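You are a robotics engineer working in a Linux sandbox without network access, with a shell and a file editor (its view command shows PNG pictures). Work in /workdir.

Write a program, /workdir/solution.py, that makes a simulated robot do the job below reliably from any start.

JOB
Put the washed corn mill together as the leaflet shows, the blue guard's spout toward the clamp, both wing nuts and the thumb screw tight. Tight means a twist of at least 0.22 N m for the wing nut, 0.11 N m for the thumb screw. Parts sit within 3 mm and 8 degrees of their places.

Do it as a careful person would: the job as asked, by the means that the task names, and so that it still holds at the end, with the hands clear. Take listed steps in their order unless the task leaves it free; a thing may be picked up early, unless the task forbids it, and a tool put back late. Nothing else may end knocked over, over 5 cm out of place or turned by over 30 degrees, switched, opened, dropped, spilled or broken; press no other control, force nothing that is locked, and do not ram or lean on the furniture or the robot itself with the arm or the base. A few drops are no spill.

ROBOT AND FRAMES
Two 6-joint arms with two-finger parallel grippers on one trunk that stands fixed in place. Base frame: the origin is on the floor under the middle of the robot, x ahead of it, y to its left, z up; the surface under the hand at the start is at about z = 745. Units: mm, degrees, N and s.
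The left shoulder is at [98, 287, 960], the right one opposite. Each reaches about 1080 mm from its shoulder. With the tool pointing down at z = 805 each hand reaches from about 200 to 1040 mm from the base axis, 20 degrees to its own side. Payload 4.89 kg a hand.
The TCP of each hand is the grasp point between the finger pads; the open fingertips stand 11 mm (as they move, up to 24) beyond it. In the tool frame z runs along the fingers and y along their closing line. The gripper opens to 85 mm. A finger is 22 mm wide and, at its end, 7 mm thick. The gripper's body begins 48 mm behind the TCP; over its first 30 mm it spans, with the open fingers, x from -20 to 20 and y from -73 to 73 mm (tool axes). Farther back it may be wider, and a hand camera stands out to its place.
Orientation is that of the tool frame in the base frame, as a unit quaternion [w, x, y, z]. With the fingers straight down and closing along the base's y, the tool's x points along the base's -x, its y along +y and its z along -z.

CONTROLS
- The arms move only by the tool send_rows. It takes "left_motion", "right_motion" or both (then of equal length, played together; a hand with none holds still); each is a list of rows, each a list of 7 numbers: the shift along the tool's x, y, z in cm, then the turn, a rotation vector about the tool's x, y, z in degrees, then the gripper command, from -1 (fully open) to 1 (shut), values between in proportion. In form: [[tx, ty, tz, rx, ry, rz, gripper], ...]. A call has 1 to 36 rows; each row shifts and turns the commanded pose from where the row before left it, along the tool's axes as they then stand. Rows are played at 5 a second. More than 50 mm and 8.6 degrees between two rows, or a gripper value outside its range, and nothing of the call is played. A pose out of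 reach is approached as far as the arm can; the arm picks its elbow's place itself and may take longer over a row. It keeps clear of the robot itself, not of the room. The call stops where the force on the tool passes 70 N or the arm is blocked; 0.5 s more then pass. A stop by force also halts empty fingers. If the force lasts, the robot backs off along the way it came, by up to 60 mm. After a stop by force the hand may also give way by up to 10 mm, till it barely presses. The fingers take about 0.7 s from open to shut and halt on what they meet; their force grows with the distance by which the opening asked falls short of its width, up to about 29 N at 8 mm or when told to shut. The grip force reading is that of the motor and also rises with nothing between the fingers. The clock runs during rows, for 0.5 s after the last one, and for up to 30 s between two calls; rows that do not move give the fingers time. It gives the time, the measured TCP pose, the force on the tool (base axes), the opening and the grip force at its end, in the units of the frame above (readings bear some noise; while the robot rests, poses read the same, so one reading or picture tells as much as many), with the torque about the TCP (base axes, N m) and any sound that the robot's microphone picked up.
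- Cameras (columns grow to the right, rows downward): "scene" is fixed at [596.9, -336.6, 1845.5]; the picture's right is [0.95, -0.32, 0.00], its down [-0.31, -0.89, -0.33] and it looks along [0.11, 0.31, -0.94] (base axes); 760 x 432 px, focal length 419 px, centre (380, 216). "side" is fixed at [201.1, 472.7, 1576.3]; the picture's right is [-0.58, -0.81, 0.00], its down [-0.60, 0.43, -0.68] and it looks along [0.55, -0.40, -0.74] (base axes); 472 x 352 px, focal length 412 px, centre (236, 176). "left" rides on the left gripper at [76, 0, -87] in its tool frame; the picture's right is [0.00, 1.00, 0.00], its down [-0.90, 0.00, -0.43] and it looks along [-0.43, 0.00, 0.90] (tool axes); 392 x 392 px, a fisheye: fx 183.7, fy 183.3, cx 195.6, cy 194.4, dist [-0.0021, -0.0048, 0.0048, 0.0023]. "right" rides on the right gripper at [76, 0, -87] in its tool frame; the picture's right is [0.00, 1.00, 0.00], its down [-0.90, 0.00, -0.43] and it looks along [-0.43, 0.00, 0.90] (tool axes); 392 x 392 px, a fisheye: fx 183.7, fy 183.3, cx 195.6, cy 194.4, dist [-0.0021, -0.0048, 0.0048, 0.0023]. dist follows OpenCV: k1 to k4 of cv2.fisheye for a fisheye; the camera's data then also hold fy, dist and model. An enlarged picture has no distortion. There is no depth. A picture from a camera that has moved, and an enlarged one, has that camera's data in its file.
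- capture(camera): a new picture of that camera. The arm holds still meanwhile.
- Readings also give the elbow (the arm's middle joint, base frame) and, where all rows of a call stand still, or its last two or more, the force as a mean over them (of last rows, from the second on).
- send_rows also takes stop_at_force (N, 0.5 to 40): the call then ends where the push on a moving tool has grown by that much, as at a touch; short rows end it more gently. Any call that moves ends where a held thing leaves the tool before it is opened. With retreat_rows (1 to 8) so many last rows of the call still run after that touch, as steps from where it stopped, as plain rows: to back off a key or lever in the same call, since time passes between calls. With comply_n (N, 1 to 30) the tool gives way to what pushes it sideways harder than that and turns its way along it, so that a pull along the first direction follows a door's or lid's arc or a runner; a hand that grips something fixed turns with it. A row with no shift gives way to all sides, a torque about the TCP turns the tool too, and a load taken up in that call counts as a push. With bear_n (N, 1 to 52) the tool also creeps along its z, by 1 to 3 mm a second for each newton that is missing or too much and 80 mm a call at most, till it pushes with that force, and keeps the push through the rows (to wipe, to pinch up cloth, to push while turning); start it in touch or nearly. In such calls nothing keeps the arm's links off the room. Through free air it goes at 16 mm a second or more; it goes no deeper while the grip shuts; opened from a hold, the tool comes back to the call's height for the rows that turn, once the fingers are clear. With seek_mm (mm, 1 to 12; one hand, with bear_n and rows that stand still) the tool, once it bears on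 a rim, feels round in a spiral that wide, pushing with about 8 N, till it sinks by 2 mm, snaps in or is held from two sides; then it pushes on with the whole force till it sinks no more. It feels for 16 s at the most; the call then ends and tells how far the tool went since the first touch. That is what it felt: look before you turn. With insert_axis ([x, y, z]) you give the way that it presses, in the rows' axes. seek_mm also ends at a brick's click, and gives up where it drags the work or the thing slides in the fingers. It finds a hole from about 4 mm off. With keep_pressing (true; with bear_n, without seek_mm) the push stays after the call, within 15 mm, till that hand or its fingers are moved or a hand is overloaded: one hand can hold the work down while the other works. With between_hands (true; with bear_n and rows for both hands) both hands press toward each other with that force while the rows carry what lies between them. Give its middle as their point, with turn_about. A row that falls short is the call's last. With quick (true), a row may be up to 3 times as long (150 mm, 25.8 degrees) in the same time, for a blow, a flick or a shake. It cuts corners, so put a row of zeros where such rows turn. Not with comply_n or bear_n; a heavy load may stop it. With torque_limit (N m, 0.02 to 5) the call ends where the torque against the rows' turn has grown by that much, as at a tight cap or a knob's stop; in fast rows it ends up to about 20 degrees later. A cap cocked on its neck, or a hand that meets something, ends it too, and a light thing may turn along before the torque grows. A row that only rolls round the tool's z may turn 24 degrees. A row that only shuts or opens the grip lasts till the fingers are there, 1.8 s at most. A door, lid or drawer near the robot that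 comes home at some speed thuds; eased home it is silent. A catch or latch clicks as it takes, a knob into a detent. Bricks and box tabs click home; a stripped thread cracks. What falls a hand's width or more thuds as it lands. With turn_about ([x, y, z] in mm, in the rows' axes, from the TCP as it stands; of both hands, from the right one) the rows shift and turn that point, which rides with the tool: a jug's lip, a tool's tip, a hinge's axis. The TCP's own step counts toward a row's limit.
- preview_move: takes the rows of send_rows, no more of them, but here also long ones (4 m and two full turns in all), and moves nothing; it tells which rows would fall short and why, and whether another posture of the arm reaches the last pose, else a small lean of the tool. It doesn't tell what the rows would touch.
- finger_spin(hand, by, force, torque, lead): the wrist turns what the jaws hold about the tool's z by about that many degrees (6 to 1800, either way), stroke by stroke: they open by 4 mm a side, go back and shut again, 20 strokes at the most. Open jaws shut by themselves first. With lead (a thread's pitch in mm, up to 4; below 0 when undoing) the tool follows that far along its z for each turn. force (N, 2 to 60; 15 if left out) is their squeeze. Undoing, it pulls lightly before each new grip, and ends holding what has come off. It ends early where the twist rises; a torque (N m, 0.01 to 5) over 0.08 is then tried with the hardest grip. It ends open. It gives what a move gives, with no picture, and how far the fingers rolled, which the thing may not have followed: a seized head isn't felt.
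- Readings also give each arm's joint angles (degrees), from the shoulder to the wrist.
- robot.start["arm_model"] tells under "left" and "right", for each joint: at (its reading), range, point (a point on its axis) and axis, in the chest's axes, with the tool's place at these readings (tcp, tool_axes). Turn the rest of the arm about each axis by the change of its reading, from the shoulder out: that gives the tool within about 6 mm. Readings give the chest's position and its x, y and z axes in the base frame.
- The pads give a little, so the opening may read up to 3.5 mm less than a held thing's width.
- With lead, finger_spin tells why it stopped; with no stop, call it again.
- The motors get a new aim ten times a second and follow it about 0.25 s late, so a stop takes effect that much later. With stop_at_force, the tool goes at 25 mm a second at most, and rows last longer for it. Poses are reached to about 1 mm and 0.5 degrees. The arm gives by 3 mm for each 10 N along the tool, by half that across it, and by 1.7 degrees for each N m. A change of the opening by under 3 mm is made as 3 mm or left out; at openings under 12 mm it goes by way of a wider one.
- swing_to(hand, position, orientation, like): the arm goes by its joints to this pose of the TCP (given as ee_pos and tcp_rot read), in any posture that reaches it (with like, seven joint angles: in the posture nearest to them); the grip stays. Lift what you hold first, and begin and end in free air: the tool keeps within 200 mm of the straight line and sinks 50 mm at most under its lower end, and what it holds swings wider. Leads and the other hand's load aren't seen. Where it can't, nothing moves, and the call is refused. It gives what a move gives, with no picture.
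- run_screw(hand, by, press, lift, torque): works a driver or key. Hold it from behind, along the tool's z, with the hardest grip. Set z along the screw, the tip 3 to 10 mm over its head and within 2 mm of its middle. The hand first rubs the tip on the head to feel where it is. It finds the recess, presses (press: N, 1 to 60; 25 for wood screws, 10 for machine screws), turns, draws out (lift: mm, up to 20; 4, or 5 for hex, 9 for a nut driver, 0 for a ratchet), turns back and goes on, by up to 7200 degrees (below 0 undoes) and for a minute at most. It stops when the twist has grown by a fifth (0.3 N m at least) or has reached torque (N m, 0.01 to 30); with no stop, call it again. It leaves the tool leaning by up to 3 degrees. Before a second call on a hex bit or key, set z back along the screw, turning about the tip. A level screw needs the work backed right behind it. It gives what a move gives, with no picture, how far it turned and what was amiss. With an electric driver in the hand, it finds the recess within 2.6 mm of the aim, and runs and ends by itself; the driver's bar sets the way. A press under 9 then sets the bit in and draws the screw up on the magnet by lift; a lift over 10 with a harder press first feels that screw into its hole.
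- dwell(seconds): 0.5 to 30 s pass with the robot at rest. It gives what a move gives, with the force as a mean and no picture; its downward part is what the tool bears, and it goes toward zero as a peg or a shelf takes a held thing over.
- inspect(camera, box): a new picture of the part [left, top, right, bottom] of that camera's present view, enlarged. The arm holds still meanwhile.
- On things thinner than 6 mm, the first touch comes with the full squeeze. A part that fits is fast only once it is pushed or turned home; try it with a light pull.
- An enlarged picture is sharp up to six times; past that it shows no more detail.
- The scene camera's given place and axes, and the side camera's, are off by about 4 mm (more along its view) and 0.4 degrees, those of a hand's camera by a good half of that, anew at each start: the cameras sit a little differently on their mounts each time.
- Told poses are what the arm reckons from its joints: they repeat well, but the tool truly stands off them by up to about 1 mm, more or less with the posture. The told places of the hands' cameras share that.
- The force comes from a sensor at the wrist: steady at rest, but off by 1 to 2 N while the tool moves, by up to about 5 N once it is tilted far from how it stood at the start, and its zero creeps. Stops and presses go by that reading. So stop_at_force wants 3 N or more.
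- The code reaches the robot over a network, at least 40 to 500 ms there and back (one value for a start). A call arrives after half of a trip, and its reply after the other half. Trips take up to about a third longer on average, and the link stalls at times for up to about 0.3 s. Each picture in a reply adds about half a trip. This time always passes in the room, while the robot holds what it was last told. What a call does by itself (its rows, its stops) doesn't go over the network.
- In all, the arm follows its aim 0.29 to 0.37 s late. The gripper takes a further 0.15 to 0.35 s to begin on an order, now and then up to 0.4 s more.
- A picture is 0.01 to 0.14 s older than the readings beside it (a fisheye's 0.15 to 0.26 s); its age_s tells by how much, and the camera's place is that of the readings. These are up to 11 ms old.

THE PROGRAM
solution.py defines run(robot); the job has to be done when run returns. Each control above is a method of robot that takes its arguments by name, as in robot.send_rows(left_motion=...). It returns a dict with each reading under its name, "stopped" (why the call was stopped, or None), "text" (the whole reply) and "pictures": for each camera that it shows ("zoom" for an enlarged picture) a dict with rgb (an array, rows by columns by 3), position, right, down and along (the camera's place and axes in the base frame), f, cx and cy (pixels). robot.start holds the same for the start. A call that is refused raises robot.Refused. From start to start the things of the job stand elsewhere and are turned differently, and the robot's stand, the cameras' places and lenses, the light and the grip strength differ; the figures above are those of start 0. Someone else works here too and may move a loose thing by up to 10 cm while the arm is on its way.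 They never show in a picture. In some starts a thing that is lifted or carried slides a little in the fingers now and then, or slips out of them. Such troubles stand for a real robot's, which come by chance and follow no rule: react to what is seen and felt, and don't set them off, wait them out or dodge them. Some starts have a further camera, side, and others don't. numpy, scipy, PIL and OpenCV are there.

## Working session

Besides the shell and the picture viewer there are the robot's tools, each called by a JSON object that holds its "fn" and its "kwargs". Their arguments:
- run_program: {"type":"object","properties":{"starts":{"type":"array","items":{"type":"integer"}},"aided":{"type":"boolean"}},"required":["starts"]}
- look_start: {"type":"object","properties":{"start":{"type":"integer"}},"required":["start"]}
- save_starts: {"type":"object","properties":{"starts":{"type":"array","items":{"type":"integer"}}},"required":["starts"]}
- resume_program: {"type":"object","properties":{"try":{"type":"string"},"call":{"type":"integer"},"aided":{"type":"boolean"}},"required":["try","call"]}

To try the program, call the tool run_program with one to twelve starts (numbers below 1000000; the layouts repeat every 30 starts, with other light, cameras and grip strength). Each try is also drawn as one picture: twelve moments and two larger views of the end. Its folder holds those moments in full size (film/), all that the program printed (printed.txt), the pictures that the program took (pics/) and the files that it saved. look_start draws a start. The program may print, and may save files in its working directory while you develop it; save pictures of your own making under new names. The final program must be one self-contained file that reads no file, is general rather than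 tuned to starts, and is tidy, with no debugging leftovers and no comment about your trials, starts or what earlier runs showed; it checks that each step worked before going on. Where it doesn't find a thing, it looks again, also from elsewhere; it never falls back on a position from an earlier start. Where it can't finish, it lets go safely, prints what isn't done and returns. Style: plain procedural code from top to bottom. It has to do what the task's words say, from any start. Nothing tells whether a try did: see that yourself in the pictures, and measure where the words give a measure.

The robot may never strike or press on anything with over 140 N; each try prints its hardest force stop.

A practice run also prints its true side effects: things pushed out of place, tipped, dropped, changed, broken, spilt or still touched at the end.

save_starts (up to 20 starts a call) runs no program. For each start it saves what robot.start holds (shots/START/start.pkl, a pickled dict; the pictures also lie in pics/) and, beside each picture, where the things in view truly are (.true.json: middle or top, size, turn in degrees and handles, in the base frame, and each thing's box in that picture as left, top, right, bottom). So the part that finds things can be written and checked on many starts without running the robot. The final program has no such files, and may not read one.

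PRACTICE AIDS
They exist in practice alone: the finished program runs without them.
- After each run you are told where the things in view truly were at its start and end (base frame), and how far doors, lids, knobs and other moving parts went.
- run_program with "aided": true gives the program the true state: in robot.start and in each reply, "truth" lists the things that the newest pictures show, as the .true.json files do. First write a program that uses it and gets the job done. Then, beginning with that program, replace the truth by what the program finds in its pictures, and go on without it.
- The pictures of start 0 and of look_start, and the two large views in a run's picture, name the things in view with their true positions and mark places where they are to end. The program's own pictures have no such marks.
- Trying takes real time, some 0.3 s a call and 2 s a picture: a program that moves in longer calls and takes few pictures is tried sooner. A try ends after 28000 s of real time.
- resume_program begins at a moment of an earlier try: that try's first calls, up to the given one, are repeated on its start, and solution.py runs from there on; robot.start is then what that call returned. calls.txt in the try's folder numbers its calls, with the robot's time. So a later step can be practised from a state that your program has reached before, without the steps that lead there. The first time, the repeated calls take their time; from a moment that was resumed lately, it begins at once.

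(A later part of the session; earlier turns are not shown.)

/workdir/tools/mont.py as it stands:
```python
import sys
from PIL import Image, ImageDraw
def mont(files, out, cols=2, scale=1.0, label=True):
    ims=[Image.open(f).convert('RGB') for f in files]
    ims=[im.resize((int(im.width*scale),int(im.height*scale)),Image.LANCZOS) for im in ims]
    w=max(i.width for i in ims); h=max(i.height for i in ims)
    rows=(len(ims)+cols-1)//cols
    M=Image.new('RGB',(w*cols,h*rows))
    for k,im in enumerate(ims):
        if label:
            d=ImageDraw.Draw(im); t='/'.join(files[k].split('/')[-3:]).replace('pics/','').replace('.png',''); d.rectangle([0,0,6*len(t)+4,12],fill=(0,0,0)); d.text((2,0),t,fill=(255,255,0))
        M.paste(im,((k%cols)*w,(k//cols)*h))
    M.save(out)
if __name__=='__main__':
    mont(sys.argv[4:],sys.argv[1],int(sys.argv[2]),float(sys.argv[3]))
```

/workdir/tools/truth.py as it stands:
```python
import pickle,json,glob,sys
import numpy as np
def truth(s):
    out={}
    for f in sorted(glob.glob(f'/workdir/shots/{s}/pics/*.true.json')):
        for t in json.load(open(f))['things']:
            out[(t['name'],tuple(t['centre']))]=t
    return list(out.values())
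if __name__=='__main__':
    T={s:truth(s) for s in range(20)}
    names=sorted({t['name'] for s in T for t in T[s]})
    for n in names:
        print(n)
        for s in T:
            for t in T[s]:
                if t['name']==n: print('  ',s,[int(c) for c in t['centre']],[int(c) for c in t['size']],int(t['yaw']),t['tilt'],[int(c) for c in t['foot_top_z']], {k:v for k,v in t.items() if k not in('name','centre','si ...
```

View /workdir/tmp/a.png

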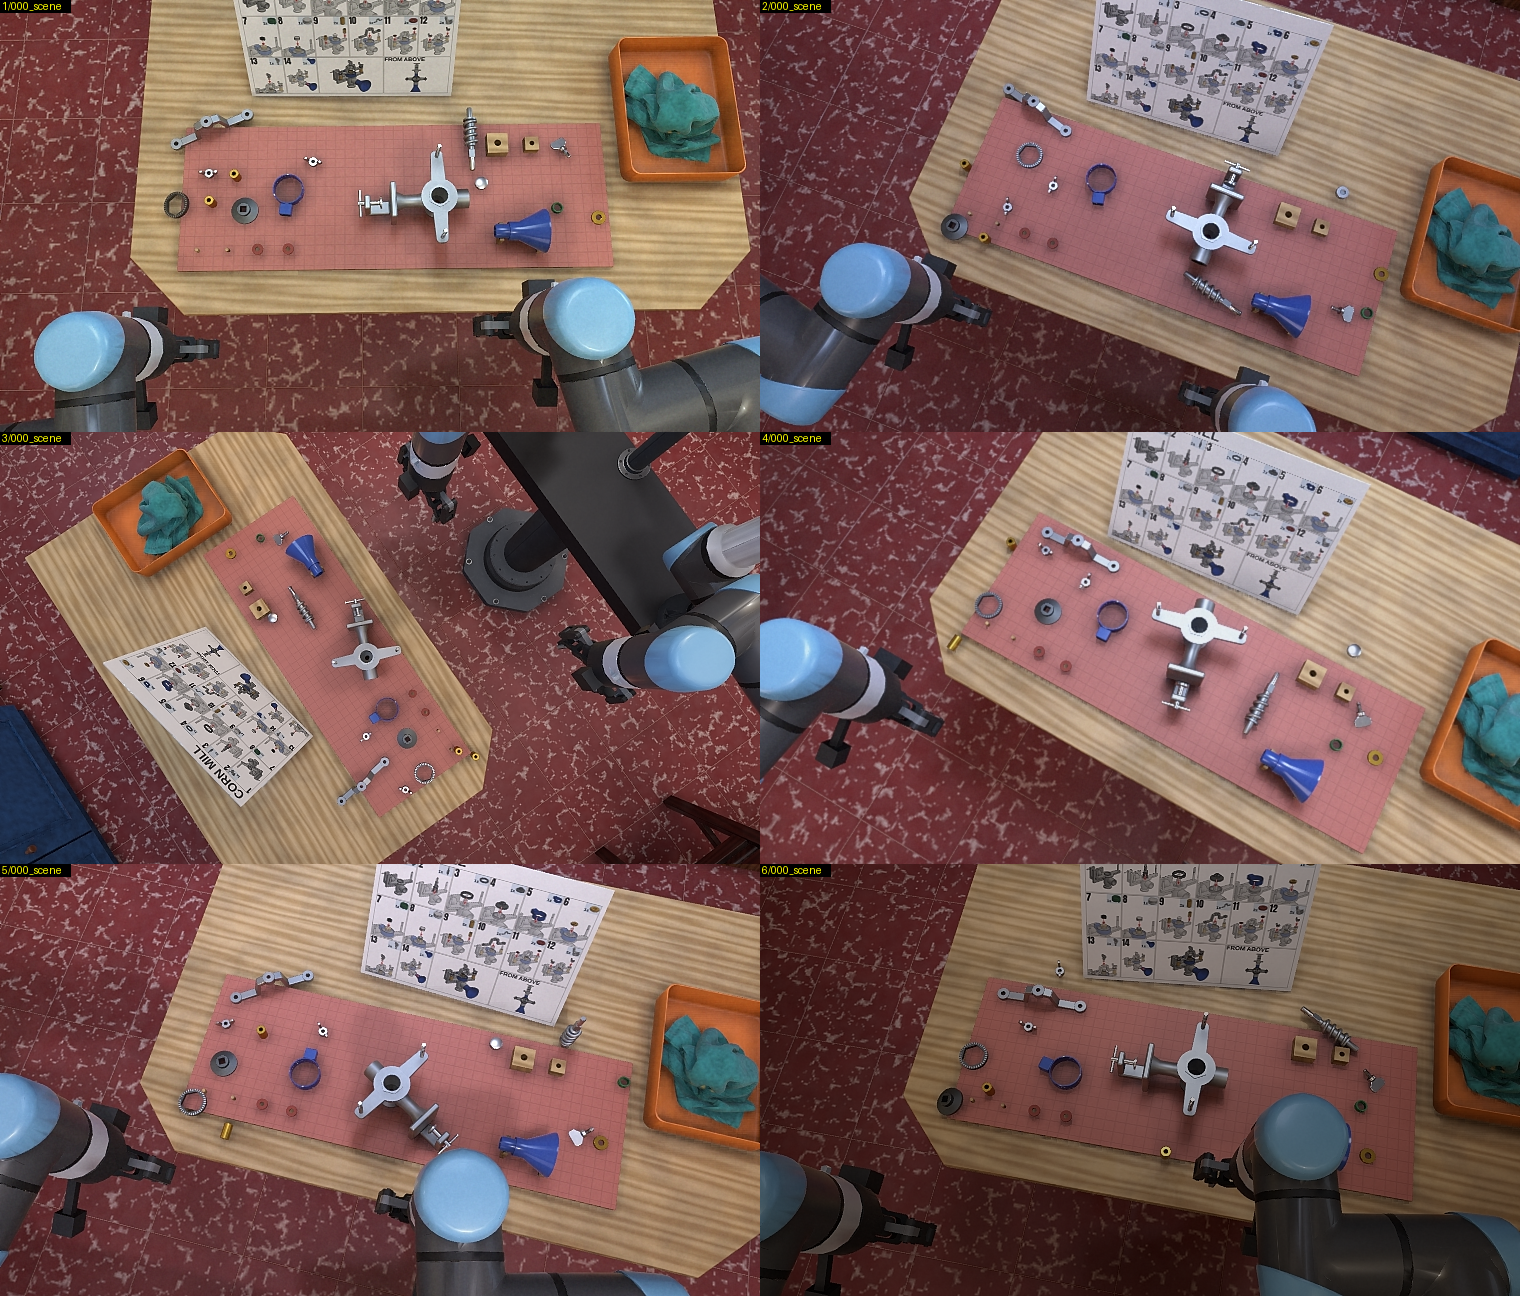

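View /workdir/tmp/b.png

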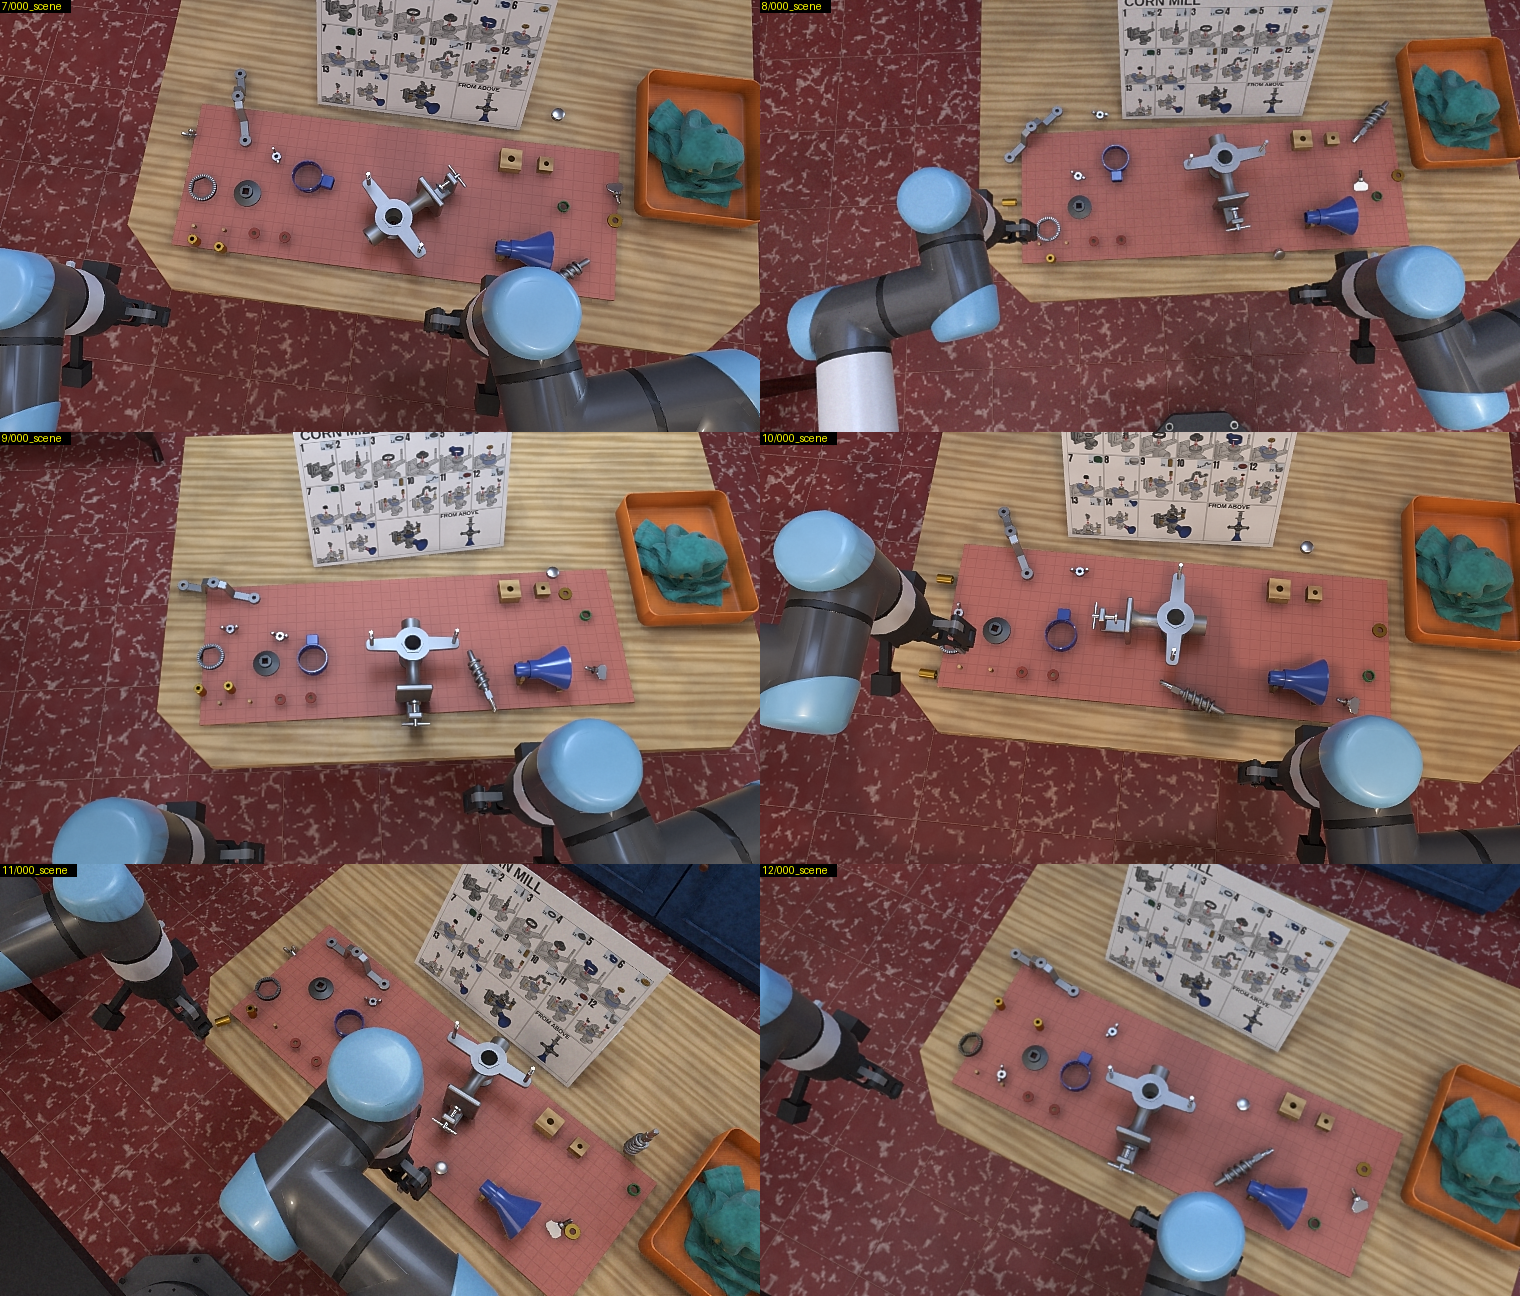

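View /workdir/tmp/c.png

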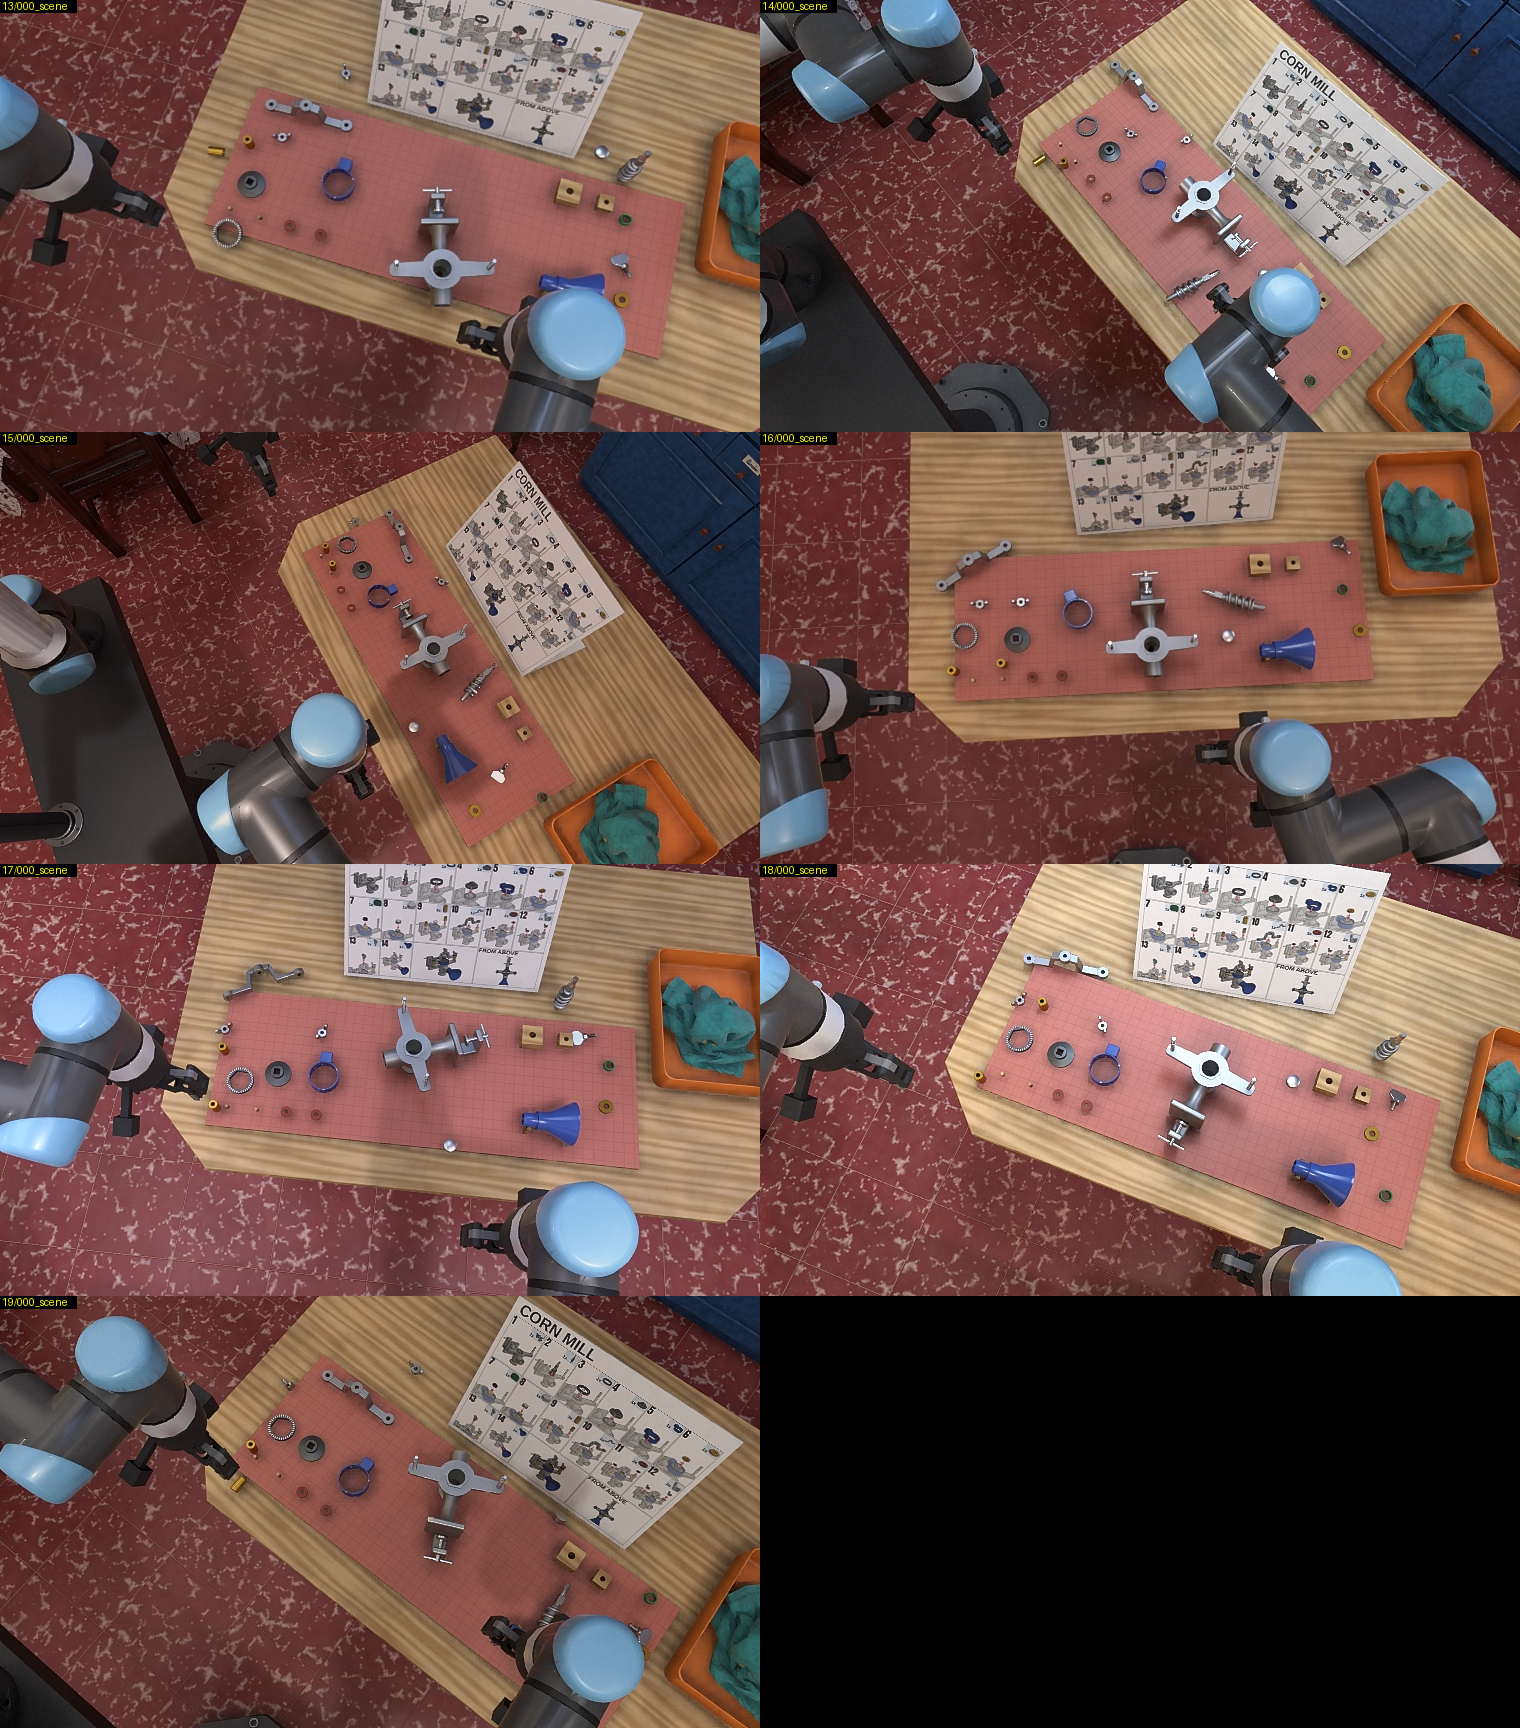

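```bash
cd /workdir
cat > solution.py <<'EOF'
import numpy as np, time
from scipy.spatial.transform import Rotation as Rot
S={}
def pose(r,h):
    T=np.eye(4); q=r[h+'_tcp_rot']; T[:3,:3]=Rot.from_quat([q[1],q[2],q[3],q[0]]).as_matrix(); T[:3,3]=r[h+'_ee_pos']; return T
def rows_to(A,B,g):
    rv=Rot.from_matrix(A[:3,:3].T@B[:3,:3]).as_rotvec()
    n=int(max(1,np.ceil(np.linalg.norm(B[:3,3]-A[:3,3])/45),np.ceil(np.degrees(np.linalg.norm(rv))/8)))
    rows=[];R=A[:3,:3]
    for i in range(n):
        rows.append(list(R.T@(B[:3,3]-A[:3,3])/n/10)+list(np.degrees(rv/n))+[g]); R=R@Rot.from_rotvec(rv/n).as_matrix()
    return [[float(x) for x in r] for r in rows]
def move(h,B,g=-1,**k):
    r=S['robot'].send_rows(**{h+'_motion':rows_to(pose(S['r'],h),B,g)},**k); S['r']=r
    T=pose(r,h); print(r['time'],h,'err',np.round(T[:3,3]-B[:3,3],1),np.round(np.degrees(Rot.from_matrix(T[:3,:3]@B[:3,:3].T).as_rotvec()),2),r['stopped'],list(r['pictures']),round(time.time()-S['t0'],1))
    return r
def down(p,yaw=0):
    T=np.eye(4);T[:3,:3]=Rot.from_euler('z',yaw,degrees=True).as_matrix()@np.diag([-1,1,-1.]);T[:3,3]=p;return T
def zoom(h,P,size):
    T=pose(S['r'],h); c=T[:3,3]+T[:3,:3]@[76,0,-87]
    A=np.array([[0,1,0],[-.9026,0,-.4305],[-.4305,0,.9026]])@T[:3,:3].T
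    v=A@(np.array(P)-c); d=np.linalg.norm(v); th=np.arccos(v[2]/d); u=v[:2]/np.linalg.norm(v[:2])*th*183.5+[195.6,194.4]
    w=max(size/2/d*183.5,32.7)
    r=S['robot'].inspect(camera=h,box=[int(u[0]-w),int(u[1]-w),int(u[0]+w),int(u[1]+w)])
    z=r['pictures']['zoom']; print('zoom',u,w,{k:v for k,v in z.items() if k!='rgb'},z['rgb'].shape,round(time.time()-S['t0'],1), r.keys() if 'k' not in S else ''); S['k']=1
def run(robot):
    S['robot']=robot;S['r']=robot.start;S['t0']=time.time()
    r=move('left',down([860,310,900]))
    print(r['text'])
    for P,s in (([862,310,763],70),([795,394,757],70),([876,375,764],50),([854,175,765],100),([703,331,769],50),([705,230,766],50),([930,270,779],200)):
        move('left',down([P[0]+76,P[1],850])); zoom('left',P,s)
        move('left',down([P[0]-50,P[1],830])); zoom('left',P,s)
    robot.capture(camera='left')
EOF
```

```text
(no output)
```

{"fn": "run_program", "kwargs": {"starts": [0]}}

```text
start 0: the program ran to its end; ended at 30 s after 30 calls; force stops 0; side effects: none; picture: runs/003_start0/film.png
truly, at the start (base frame, mm): mill body middle [804.0, -9.0, 826.0], turned -15.0 degrees; auger middle [1050.0, -290.0, 759.0], turned 179.0 degrees; ring burr middle [795.0, 394.0, 757.0], turned 165.0 degrees; hub burr middle [862.0, 310.0, 763.0], turned 92.0 degrees; meal guard middle [854.0, 175.0, 765.0], turned -171.0 degrees; thrust ring middle [841.0, -461.0, 757.0], turned -143.0 degrees; mill spring middle [879.0, -374.0, 761.0], turned 174.0 degrees; thrust cup middle [775.0, -170.0, 760.0], turned -173.0 degrees; mill yoke middle [930.0, 270.0, 779.0], turned 0.0 degrees; spacer sleeve middle [638.0, 327.0, 753.0], turned 91.0 degrees; fibre washer middle [705.0, 230.0, 766.0],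 turned -90.0 degrees; spacer sleeve middle [703.0, 331.0, 769.0], turned -115.0 degrees; fibre washer middle [705.0, 170.0, 766.0], turned -90.0 degrees; mill hopper middle [730.0, -279.0, 796.0], turned 90.0 degrees; wing nut middle [876.0, 375.0, 764.0], turned -144.0 degrees; wing nut middle [1010.0, 231.0, 755.0], turned 42.0 degrees
truly, at the end (base frame, mm): mill body middle [804.0, -9.0, 826.0], turned -15.0 degrees; auger middle [1050.0, -290.0, 759.0], turned 179.0 degrees; ring burr middle [795.0, 394.0, 757.0], turned 165.0 degrees; hub burr middle [862.0, 310.0, 763.0], turned 92.0 degrees; meal guard middle [854.0, 175.0, 765.0], turned -171.0 degrees; thrust ring middle [841.0, -461.0, 757.0], turned -143.0 degrees; mill spring middle [879.0, -374.0, 761.0], turned 174.0 degrees; thrust cup middle [775.0, -170.0, 760.0], turned -173.0 degrees; mill yoke middle [930.0, 270.0, 779.0], turned 0.0 degrees; spacer sleeve middle [638.0, 327.0, 753.0], turned 91.0 degrees; fibre washer middle [705.0, 230.0, 766.0], turned -90.0 degrees; spacer sleeve middle [703.0, 331.0, 769.0], turned -115.0 degrees; fibre washer middle [705.0, 170.0, 766.0], turned -90.0 degrees; mill hopper middle [730.0, -279.0, 796.0], turned 90.0 degrees; wing nut middle [876.0, 375.0, 764.0], turned -144.0 degrees; wing nut middle [1010.0, 231.0, 755.0], turned 42.0 degrees

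18.6 left err [-0.1  0.7  0. ] [-0.23  0.    0.46] None [] 8.5
zoom [194.81079455 239.80817063] 46.45586718775247 {'position': array([728.9, 175.2, 917. ]), 'right': array([-0.0065,  1.    , -0.0047]), 'down': array([0.9028, 0.0079, 0.43  ]), 'along': array([ 0.43  , -0.0014, -0.9028]), 'f': 689.0, 'cx': 200.6, 'cy': 5.3, 'age_s': 0.246} (392, 392, 3) 9.0 
20.4 left err [1.  0.2 0.8] [-0.11  0.11 -0.11] None [] 9.6
zoom [195.38642277 111.82690758] 32.7 {'position': array([705.5, 329.8, 937.8]), 'right': array([0.0026, 1.    , 0.0022]), 'down': array([ 0.9043, -0.0034,  0.427 ]), 'along': array([ 4.270e-01,  9.000e-04, -9.043e-01]), 'f': 856.4, 'cx': 199.2, 'cy': 633.4, 'age_s': 0.231} (392, 392, 3) 9.9 
21.9 left err [-0.1 -0.1 -0.4] [ 0.11 -0.23 -0.23] None [] 10.3
zoom [195.77066178 242.17244679] 32.7 {'position': array([577.4, 330.1, 916.9]), 'right': array([0.003 , 1.    , 0.0023]), 'down': array([ 0.9014, -0.0038,  0.433 ]), 'along': array([ 4.330e-01,  8.000e-04, -9.014e-01]), 'f': 1005.1, 'cx': 196.5, 'cy': -80.4, 'age_s': 0.244} (392, 392, 3) 10.7 
23.9 left err [ 0.7 -0.5 -0.9] [ 0.23  0.11 -0.23] None [] 11.3
zoom [195.44485524 112.15875969] 32.7 {'position': array([706.5, 229.2, 936.2]), 'right': array([0.0029, 1.    , 0.0032]), 'down': array([ 0.9028, -0.004 ,  0.43  ]), 'along': array([ 0.43  ,  0.0016, -0.9028]), 'f': 856.4, 'cx': 199.2, 'cy': 633.4, 'age_s': 0.231} (392, 392, 3) 11.8 
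25.6 left err [-0.2 -0.1  0. ] [0.   0.   0.34] None [] 12.4
zoom [195.41040641 240.48157599] 32.7 {'position': array([579.3, 229.6, 917.4]), 'right': array([-0.0049,  1.    , -0.0047]), 'down': array([0.902 , 0.0065, 0.4317]), 'along': array([ 0.4317, -0.0021, -0.902 ]), 'f': 994.8, 'cx': 199.5, 'cy': -68.9, 'age_s': 0.236} (392, 392, 3) 12.7 
28.3 left err [-42.2  -4.6  -3.7] [-0.23  0.    0.34] None [] 13.7
zoom [201.44719565 161.77166303] 114.66069721503392 {'position': array([888.1, 264.6, 934. ]), 'right': array([-0.0053,  1.    , -0.005 ]), 'down': array([0.902 , 0.0069, 0.4319]), 'along': array([ 0.4319, -0.0023, -0.902 ]), 'f': 196.3, 'cx': 182.4, 'cy': 268.2, 'age_s': 0.219} (392, 392, 3) 14.1 
29.8 left err [-0.9  0.3  0.9] [ 0.23 -0.34 -0.23] None [] 14.6
zoom [195.29802529 248.15291322] 97.52502875879925 {'position': array([803.5, 269.8, 918.3]), 'right': array([0.0035, 1.    , 0.0027]), 'down': array([ 0.9002, -0.0043,  0.4355]), 'along': array([ 0.4355,  0.001 , -0.9002]), 'f': 243.1, 'cx': 198.7, 'cy': 77.0, 'age_s': 0.241} (392, 392, 3) 15.1
```

```bash
cd /workdir; ls runs; ls runs/003*/pics; cat runs/003*/printed.txt | head -50
```

```text
002_start0
003_start0
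000_left.json
000_left.png
000_right.json
000_right.png
000_scene.json
000_scene.png
000_side.json
000_side.png
003_zoom.json
003_zoom.png
006_zoom.json
006_zoom.png
008_zoom.json
008_zoom.png
010_zoom.json
010_zoom.png
013_zoom.json
013_zoom.png
015_zoom.json
015_zoom.png
017_zoom.json
017_zoom.png
020_zoom.json
020_zoom.png
022_zoom.json
022_zoom.png
024_zoom.json
024_zoom.png
027_zoom.json
027_zoom.png
029_zoom.json
029_zoom.png
031_zoom.json
031_zoom.png
034_zoom.json
034_zoom.png
035_left.json
035_left.png
2.1 left err [-0.4 -0.7  0.3] [ 0.11  0.23 -0.23] None [] 0.7
time: 2.1
left_ee_pos: [859.6, 309.3, 900.3]
left_tcp_rot: [-0.002, 0.002, 1.0, 0.001]
left_ft_force: [0.0, 0.1, 0.2]
left_wrist_torque: [-0.02, 0.0, 0.01]
left_opening: 85.2
left_gripper_force: 0.0
left_joint angles: [-1.6, 48.5, 0.0, 56.2, 104.4, 90.1, -1.9]
left_elbow: [377.9, 421.9, 1241.9]
right_ee_pos: [635.3, -206.9, 1097.6]
right_tcp_rot: [0.0, 0.0, 1.0, 0.0]
right_ft_force: [0.2, -0.2, 0.4]
right_wrist_torque: [0.0, 0.04, 0.02]
right_opening: 85.2
right_gripper_force: 0.0
right_joint angles: [7.7, 14.7, 0.0, 79.9, 94.6, 90.0, 7.7]
right_elbow: [166.0, -398.9, 1371.0]
left joints allow a turn about the tool's z of: [170.0, -170.0]
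chest position: [-0.1, -0.1, 960.1]
chest axes: [[1.0, -0.0001, 0.0001], [0.0001, 1.0, 0.0001], [-0.0001, -0.0001, 1.0]]
3.4 left err [0.3 1.2 0.6] [-0.11 -0.11  0.23] None [] 1.1
zoom [194.8174041  112.23142739] 36.81512303707042 {'position': array([862.5, 310.8, 936.5]), 'right': array([-0.0043,  1.    , -0.0026]), 'down': array([0.9015, 0.005 , 0.4327]), 'along': array([ 4.327e-01, -4.000e-04, -9.015e-01]), 'f': 747.1, 'cx': 201.3, 'cy': 580.5, 'age_s': 0.239} (392, 392, 3) 1.5 dict_keys(['stopped', 'text', '4.07 times; it has an f, cx and cy of its own', 'pictures'])
5.8 left err [ 1.2 -0.4 -0.6] [-0.11 -0.34  0.23] None [] 2.2
zoom [195.91723301 237.60003215] 32.7 {'position': array([737.7, 308.9, 915.9]), 'right': array([-0.0044,  1.    , -0.0021]), 'down': array([0.9006, 0.0049, 0.4345]), 'along': array([ 4.345e-01,  1.000e-04, -9.006e-01]), 'f': 1003.3, 'cx': 196.1, 'cy': -52.6, 'age_s': 0.219} (392, 392, 3) 2.7 
8.3 left err [-0.1  0.  -0.7] [ 0.11  0.11 -0.34] None [] 3.3
zoom [194.92405019 113.02817296] 35.78914205419442 {'position': array([795.7, 393.7, 936.5]), 'right': array([0.005, 1.   , 0.002]), 'down': array([ 0.9033, -0.0054,  0.429 ]), 'along': array([ 4.290e-01, -4.000e-04, -9.033e-01]), 'f': 783.0, 'cx': 201.6, 'cy': 594.4, 'age_s': 0.222} (392, 392, 3) 3.7 
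9.8 left err [-0.3 -0.5 -0.5] [ 0.11 -0.23  0.23] None [] 4.2
zoom [195.74023106 235.31689573] 32.7 {'position': array([669.5, 392.2, 917.1]), 'right': array([-0.0036,  1.    ,  0.0011]), 'down': array([0.9013, 0.0028, 0.433 ]), 'along': array([ 0.433 ,  0.0026, -0.9013]), 'f': 1010.3, 'cx': 196.2, 'cy': -42.2, 'age_s': 0.244} (392, 392, 3) 4.6 
12.6 left err [0.3 0.  0.4] [ 0.23  0.34 -0.34] None [] 5.4
zoom [194.72427491 112.96977367] 32.7 {'position': array([877.6, 375.4, 937.7]), 'right': array([0.0046, 1.    , 0.0018]), 'down': array([ 0.9045, -0.0049,  0.4265]), 'along': array([ 4.265e-01, -3.000e-04, -9.045e-01]), 'f': 861.5, 'cx': 202.2, 'cy': 629.6, 'age_s': 0.233} (392, 392, 3) 5.9 
15.0 left err [ 0.5 -0.9 -1.1] [0.   0.   0.23] None [] 6.6
zoom [196.26035971 239.44620121] 32.7 {'position': array([751.1, 373.2, 916.1]), 'right': array([-0.0043,  1.    , -0.0011]), 'down': array([0.9024, 0.0043, 0.4308]), 'along': array([ 4.308e-01,  9.000e-04, -9.024e-01]), 'f': 998.2, 'cx': 196.5, 'cy': -63.8, 'age_s': 0.223} (392, 392, 3) 7.0 
17.1 left err [-0.9 -0.5  1.7] [-0.23 -0.11 -0.23] None [] 7.6
zoom [196.19615441 113.50116894] 52.86618861463527 {'position': array([853.3, 174.7, 938.2]), 'right': array([ 0.0033,  1.    , -0.0068]), 'down': array([9.019e-01, 1.000e-04, 4.320e-01]), 'along': array([ 0.432 , -0.0076, -0.9019]), 'f': 501.2, 'cx': 194.3, 'cy': 470.1, 'age_s': 0.227} (392, 392, 3) 8.0 
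18.6 left err [-0.1  0.7  0. ] [-0.23  0.    0.46] None [] 8.5
zoom [194.81079455 239.80817063] 46.45586718775247 {'position': array([728.9, 175.2, 917. ]), 'right': array([-0.0065,  1.    , -0.0047]), 'down': array([0.9028, 0.0079, 0.43  ]), 'along': array([ 0.43  , -0.0014, -0.9028]), 'f': 689.0, 'cx': 200.6, 'cy': 5.3, 'age_s': 0.246} (392, 392, 3) 9.0 
20.4 left err [1.  0.2 0.8] [-0.11  0.11 -0.11] None [] 9.6
zoom [195.38642277 111.82690758] 32.7 {'position': array([705.5, 329.8, 937.8]), 'right': array([0.0026, 1.    , 0.0022]), 'down': array([ 0.9043, -0.0034,  0.427 ]), 'along': array([ 4.270e-01,  9.000e-04, -9.043e-01]), 'f': 856.4, 'cx': 199.2, 'cy': 633.4, 'age_s': 0.231} (392, 392, 3) 9.9 
21.9 left err [-0.1 -0.1 -0.4] [ 0.11 -0.23 -0.23] None [] 10.3
zoom [195.77066178 242.17244679] 32.7 {'position': array([577.4, 330.1, 916.9]), 'right': array([0.003 , 1.    , 0.0023]), 'down': array([ 0.9014, -0.0038,  0.433 ]), 'along': array([ 4.330e-01,  8.000e-04, -9.014e-01]), 'f': 1005.1, 'cx': 196.5, 'cy': -80.4, 'age_s': 0.244} (392, 392, 3) 10.7 
23.9 left err [ 0.7 -0.5 -0.9] [ 0.23  0.11 -0.23] None [] 11.3
zoom [195.44485524 112.15875969] 32.7 {'position': array([706.5, 229.2, 936.2]), 'right': array([0.0029, 1.    , 0.0032]), 'down': array([ 0.9028, -0.004 ,  0.43  ]), 'along': array([ 0.43  ,  0.0016, -0.9028]), 'f': 856.4, 'cx': 199.2, 'cy': 633.4, 'age_s': 0.231} (392, 392, 3) 11.8 
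25.6 left err [-0.2 -0.1  0. ] [0.   0.   0.34] None [] 12.4
zoom [195.41040641 240.48157599] 32.7 {'position': array([579.3, 229.6, 917.4]), 'right': array([-0.0049,  1.    , -0.0047]), 'down': array([0.902 , 0.0065, 0.4317]), 'along': array([ 0.4317, -0.0021, -0.902 ]), 'f': 994.8, 'cx': 199.5, 'cy': -68.9, 'age_s': 0.236} (392, 392, 3) 12.7 
28.3 left err [-42.2  -4.6  -3.7] [-0.23  0.    0.34] None [] 13.7
zoom [201.44719565 161.77166303] 114.66069721503392 {'position': array([888.1, 264.6, 934. ]), 'right': array([-0.0053,  1.    , -0.005 ]), 'down': array([0.902 , 0.0069, 0.4319]), 'along': array([ 0.4319, -0.0023, -0.902 ]), 'f': 196.3, 'cx': 182.4, 'cy': 268.2, 'age_s': 0.219} (392, 392, 3) 14.1 
29.8 left err [-0.9  0.3  0.9] [ 0.23 -0.34 -0.23] None [] 14.6
zoom [195.29802529 248.15291322] 97.52502875879925 {'position': array([803.5, 269.8, 918.3]), 'right': array([0.0035, 1.    , 0.0027]), 'down': array([ 0.9002, -0.0043,  0.4355]), 'along': array([ 0.4355,  0.001 , -0.9002]), 'f': 243.1, 'cx': 198.7, 'cy': 77.0, 'age_s': 0.241} (392, 392, 3) 15.1 
```

```bash
cd /workdir; python3 tools/mont.py tmp/a.png 4 1.0 runs/003_start0/pics/0*_zoom.png runs/003_start0/pics/035_left.png
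```

```text
(no output)
```

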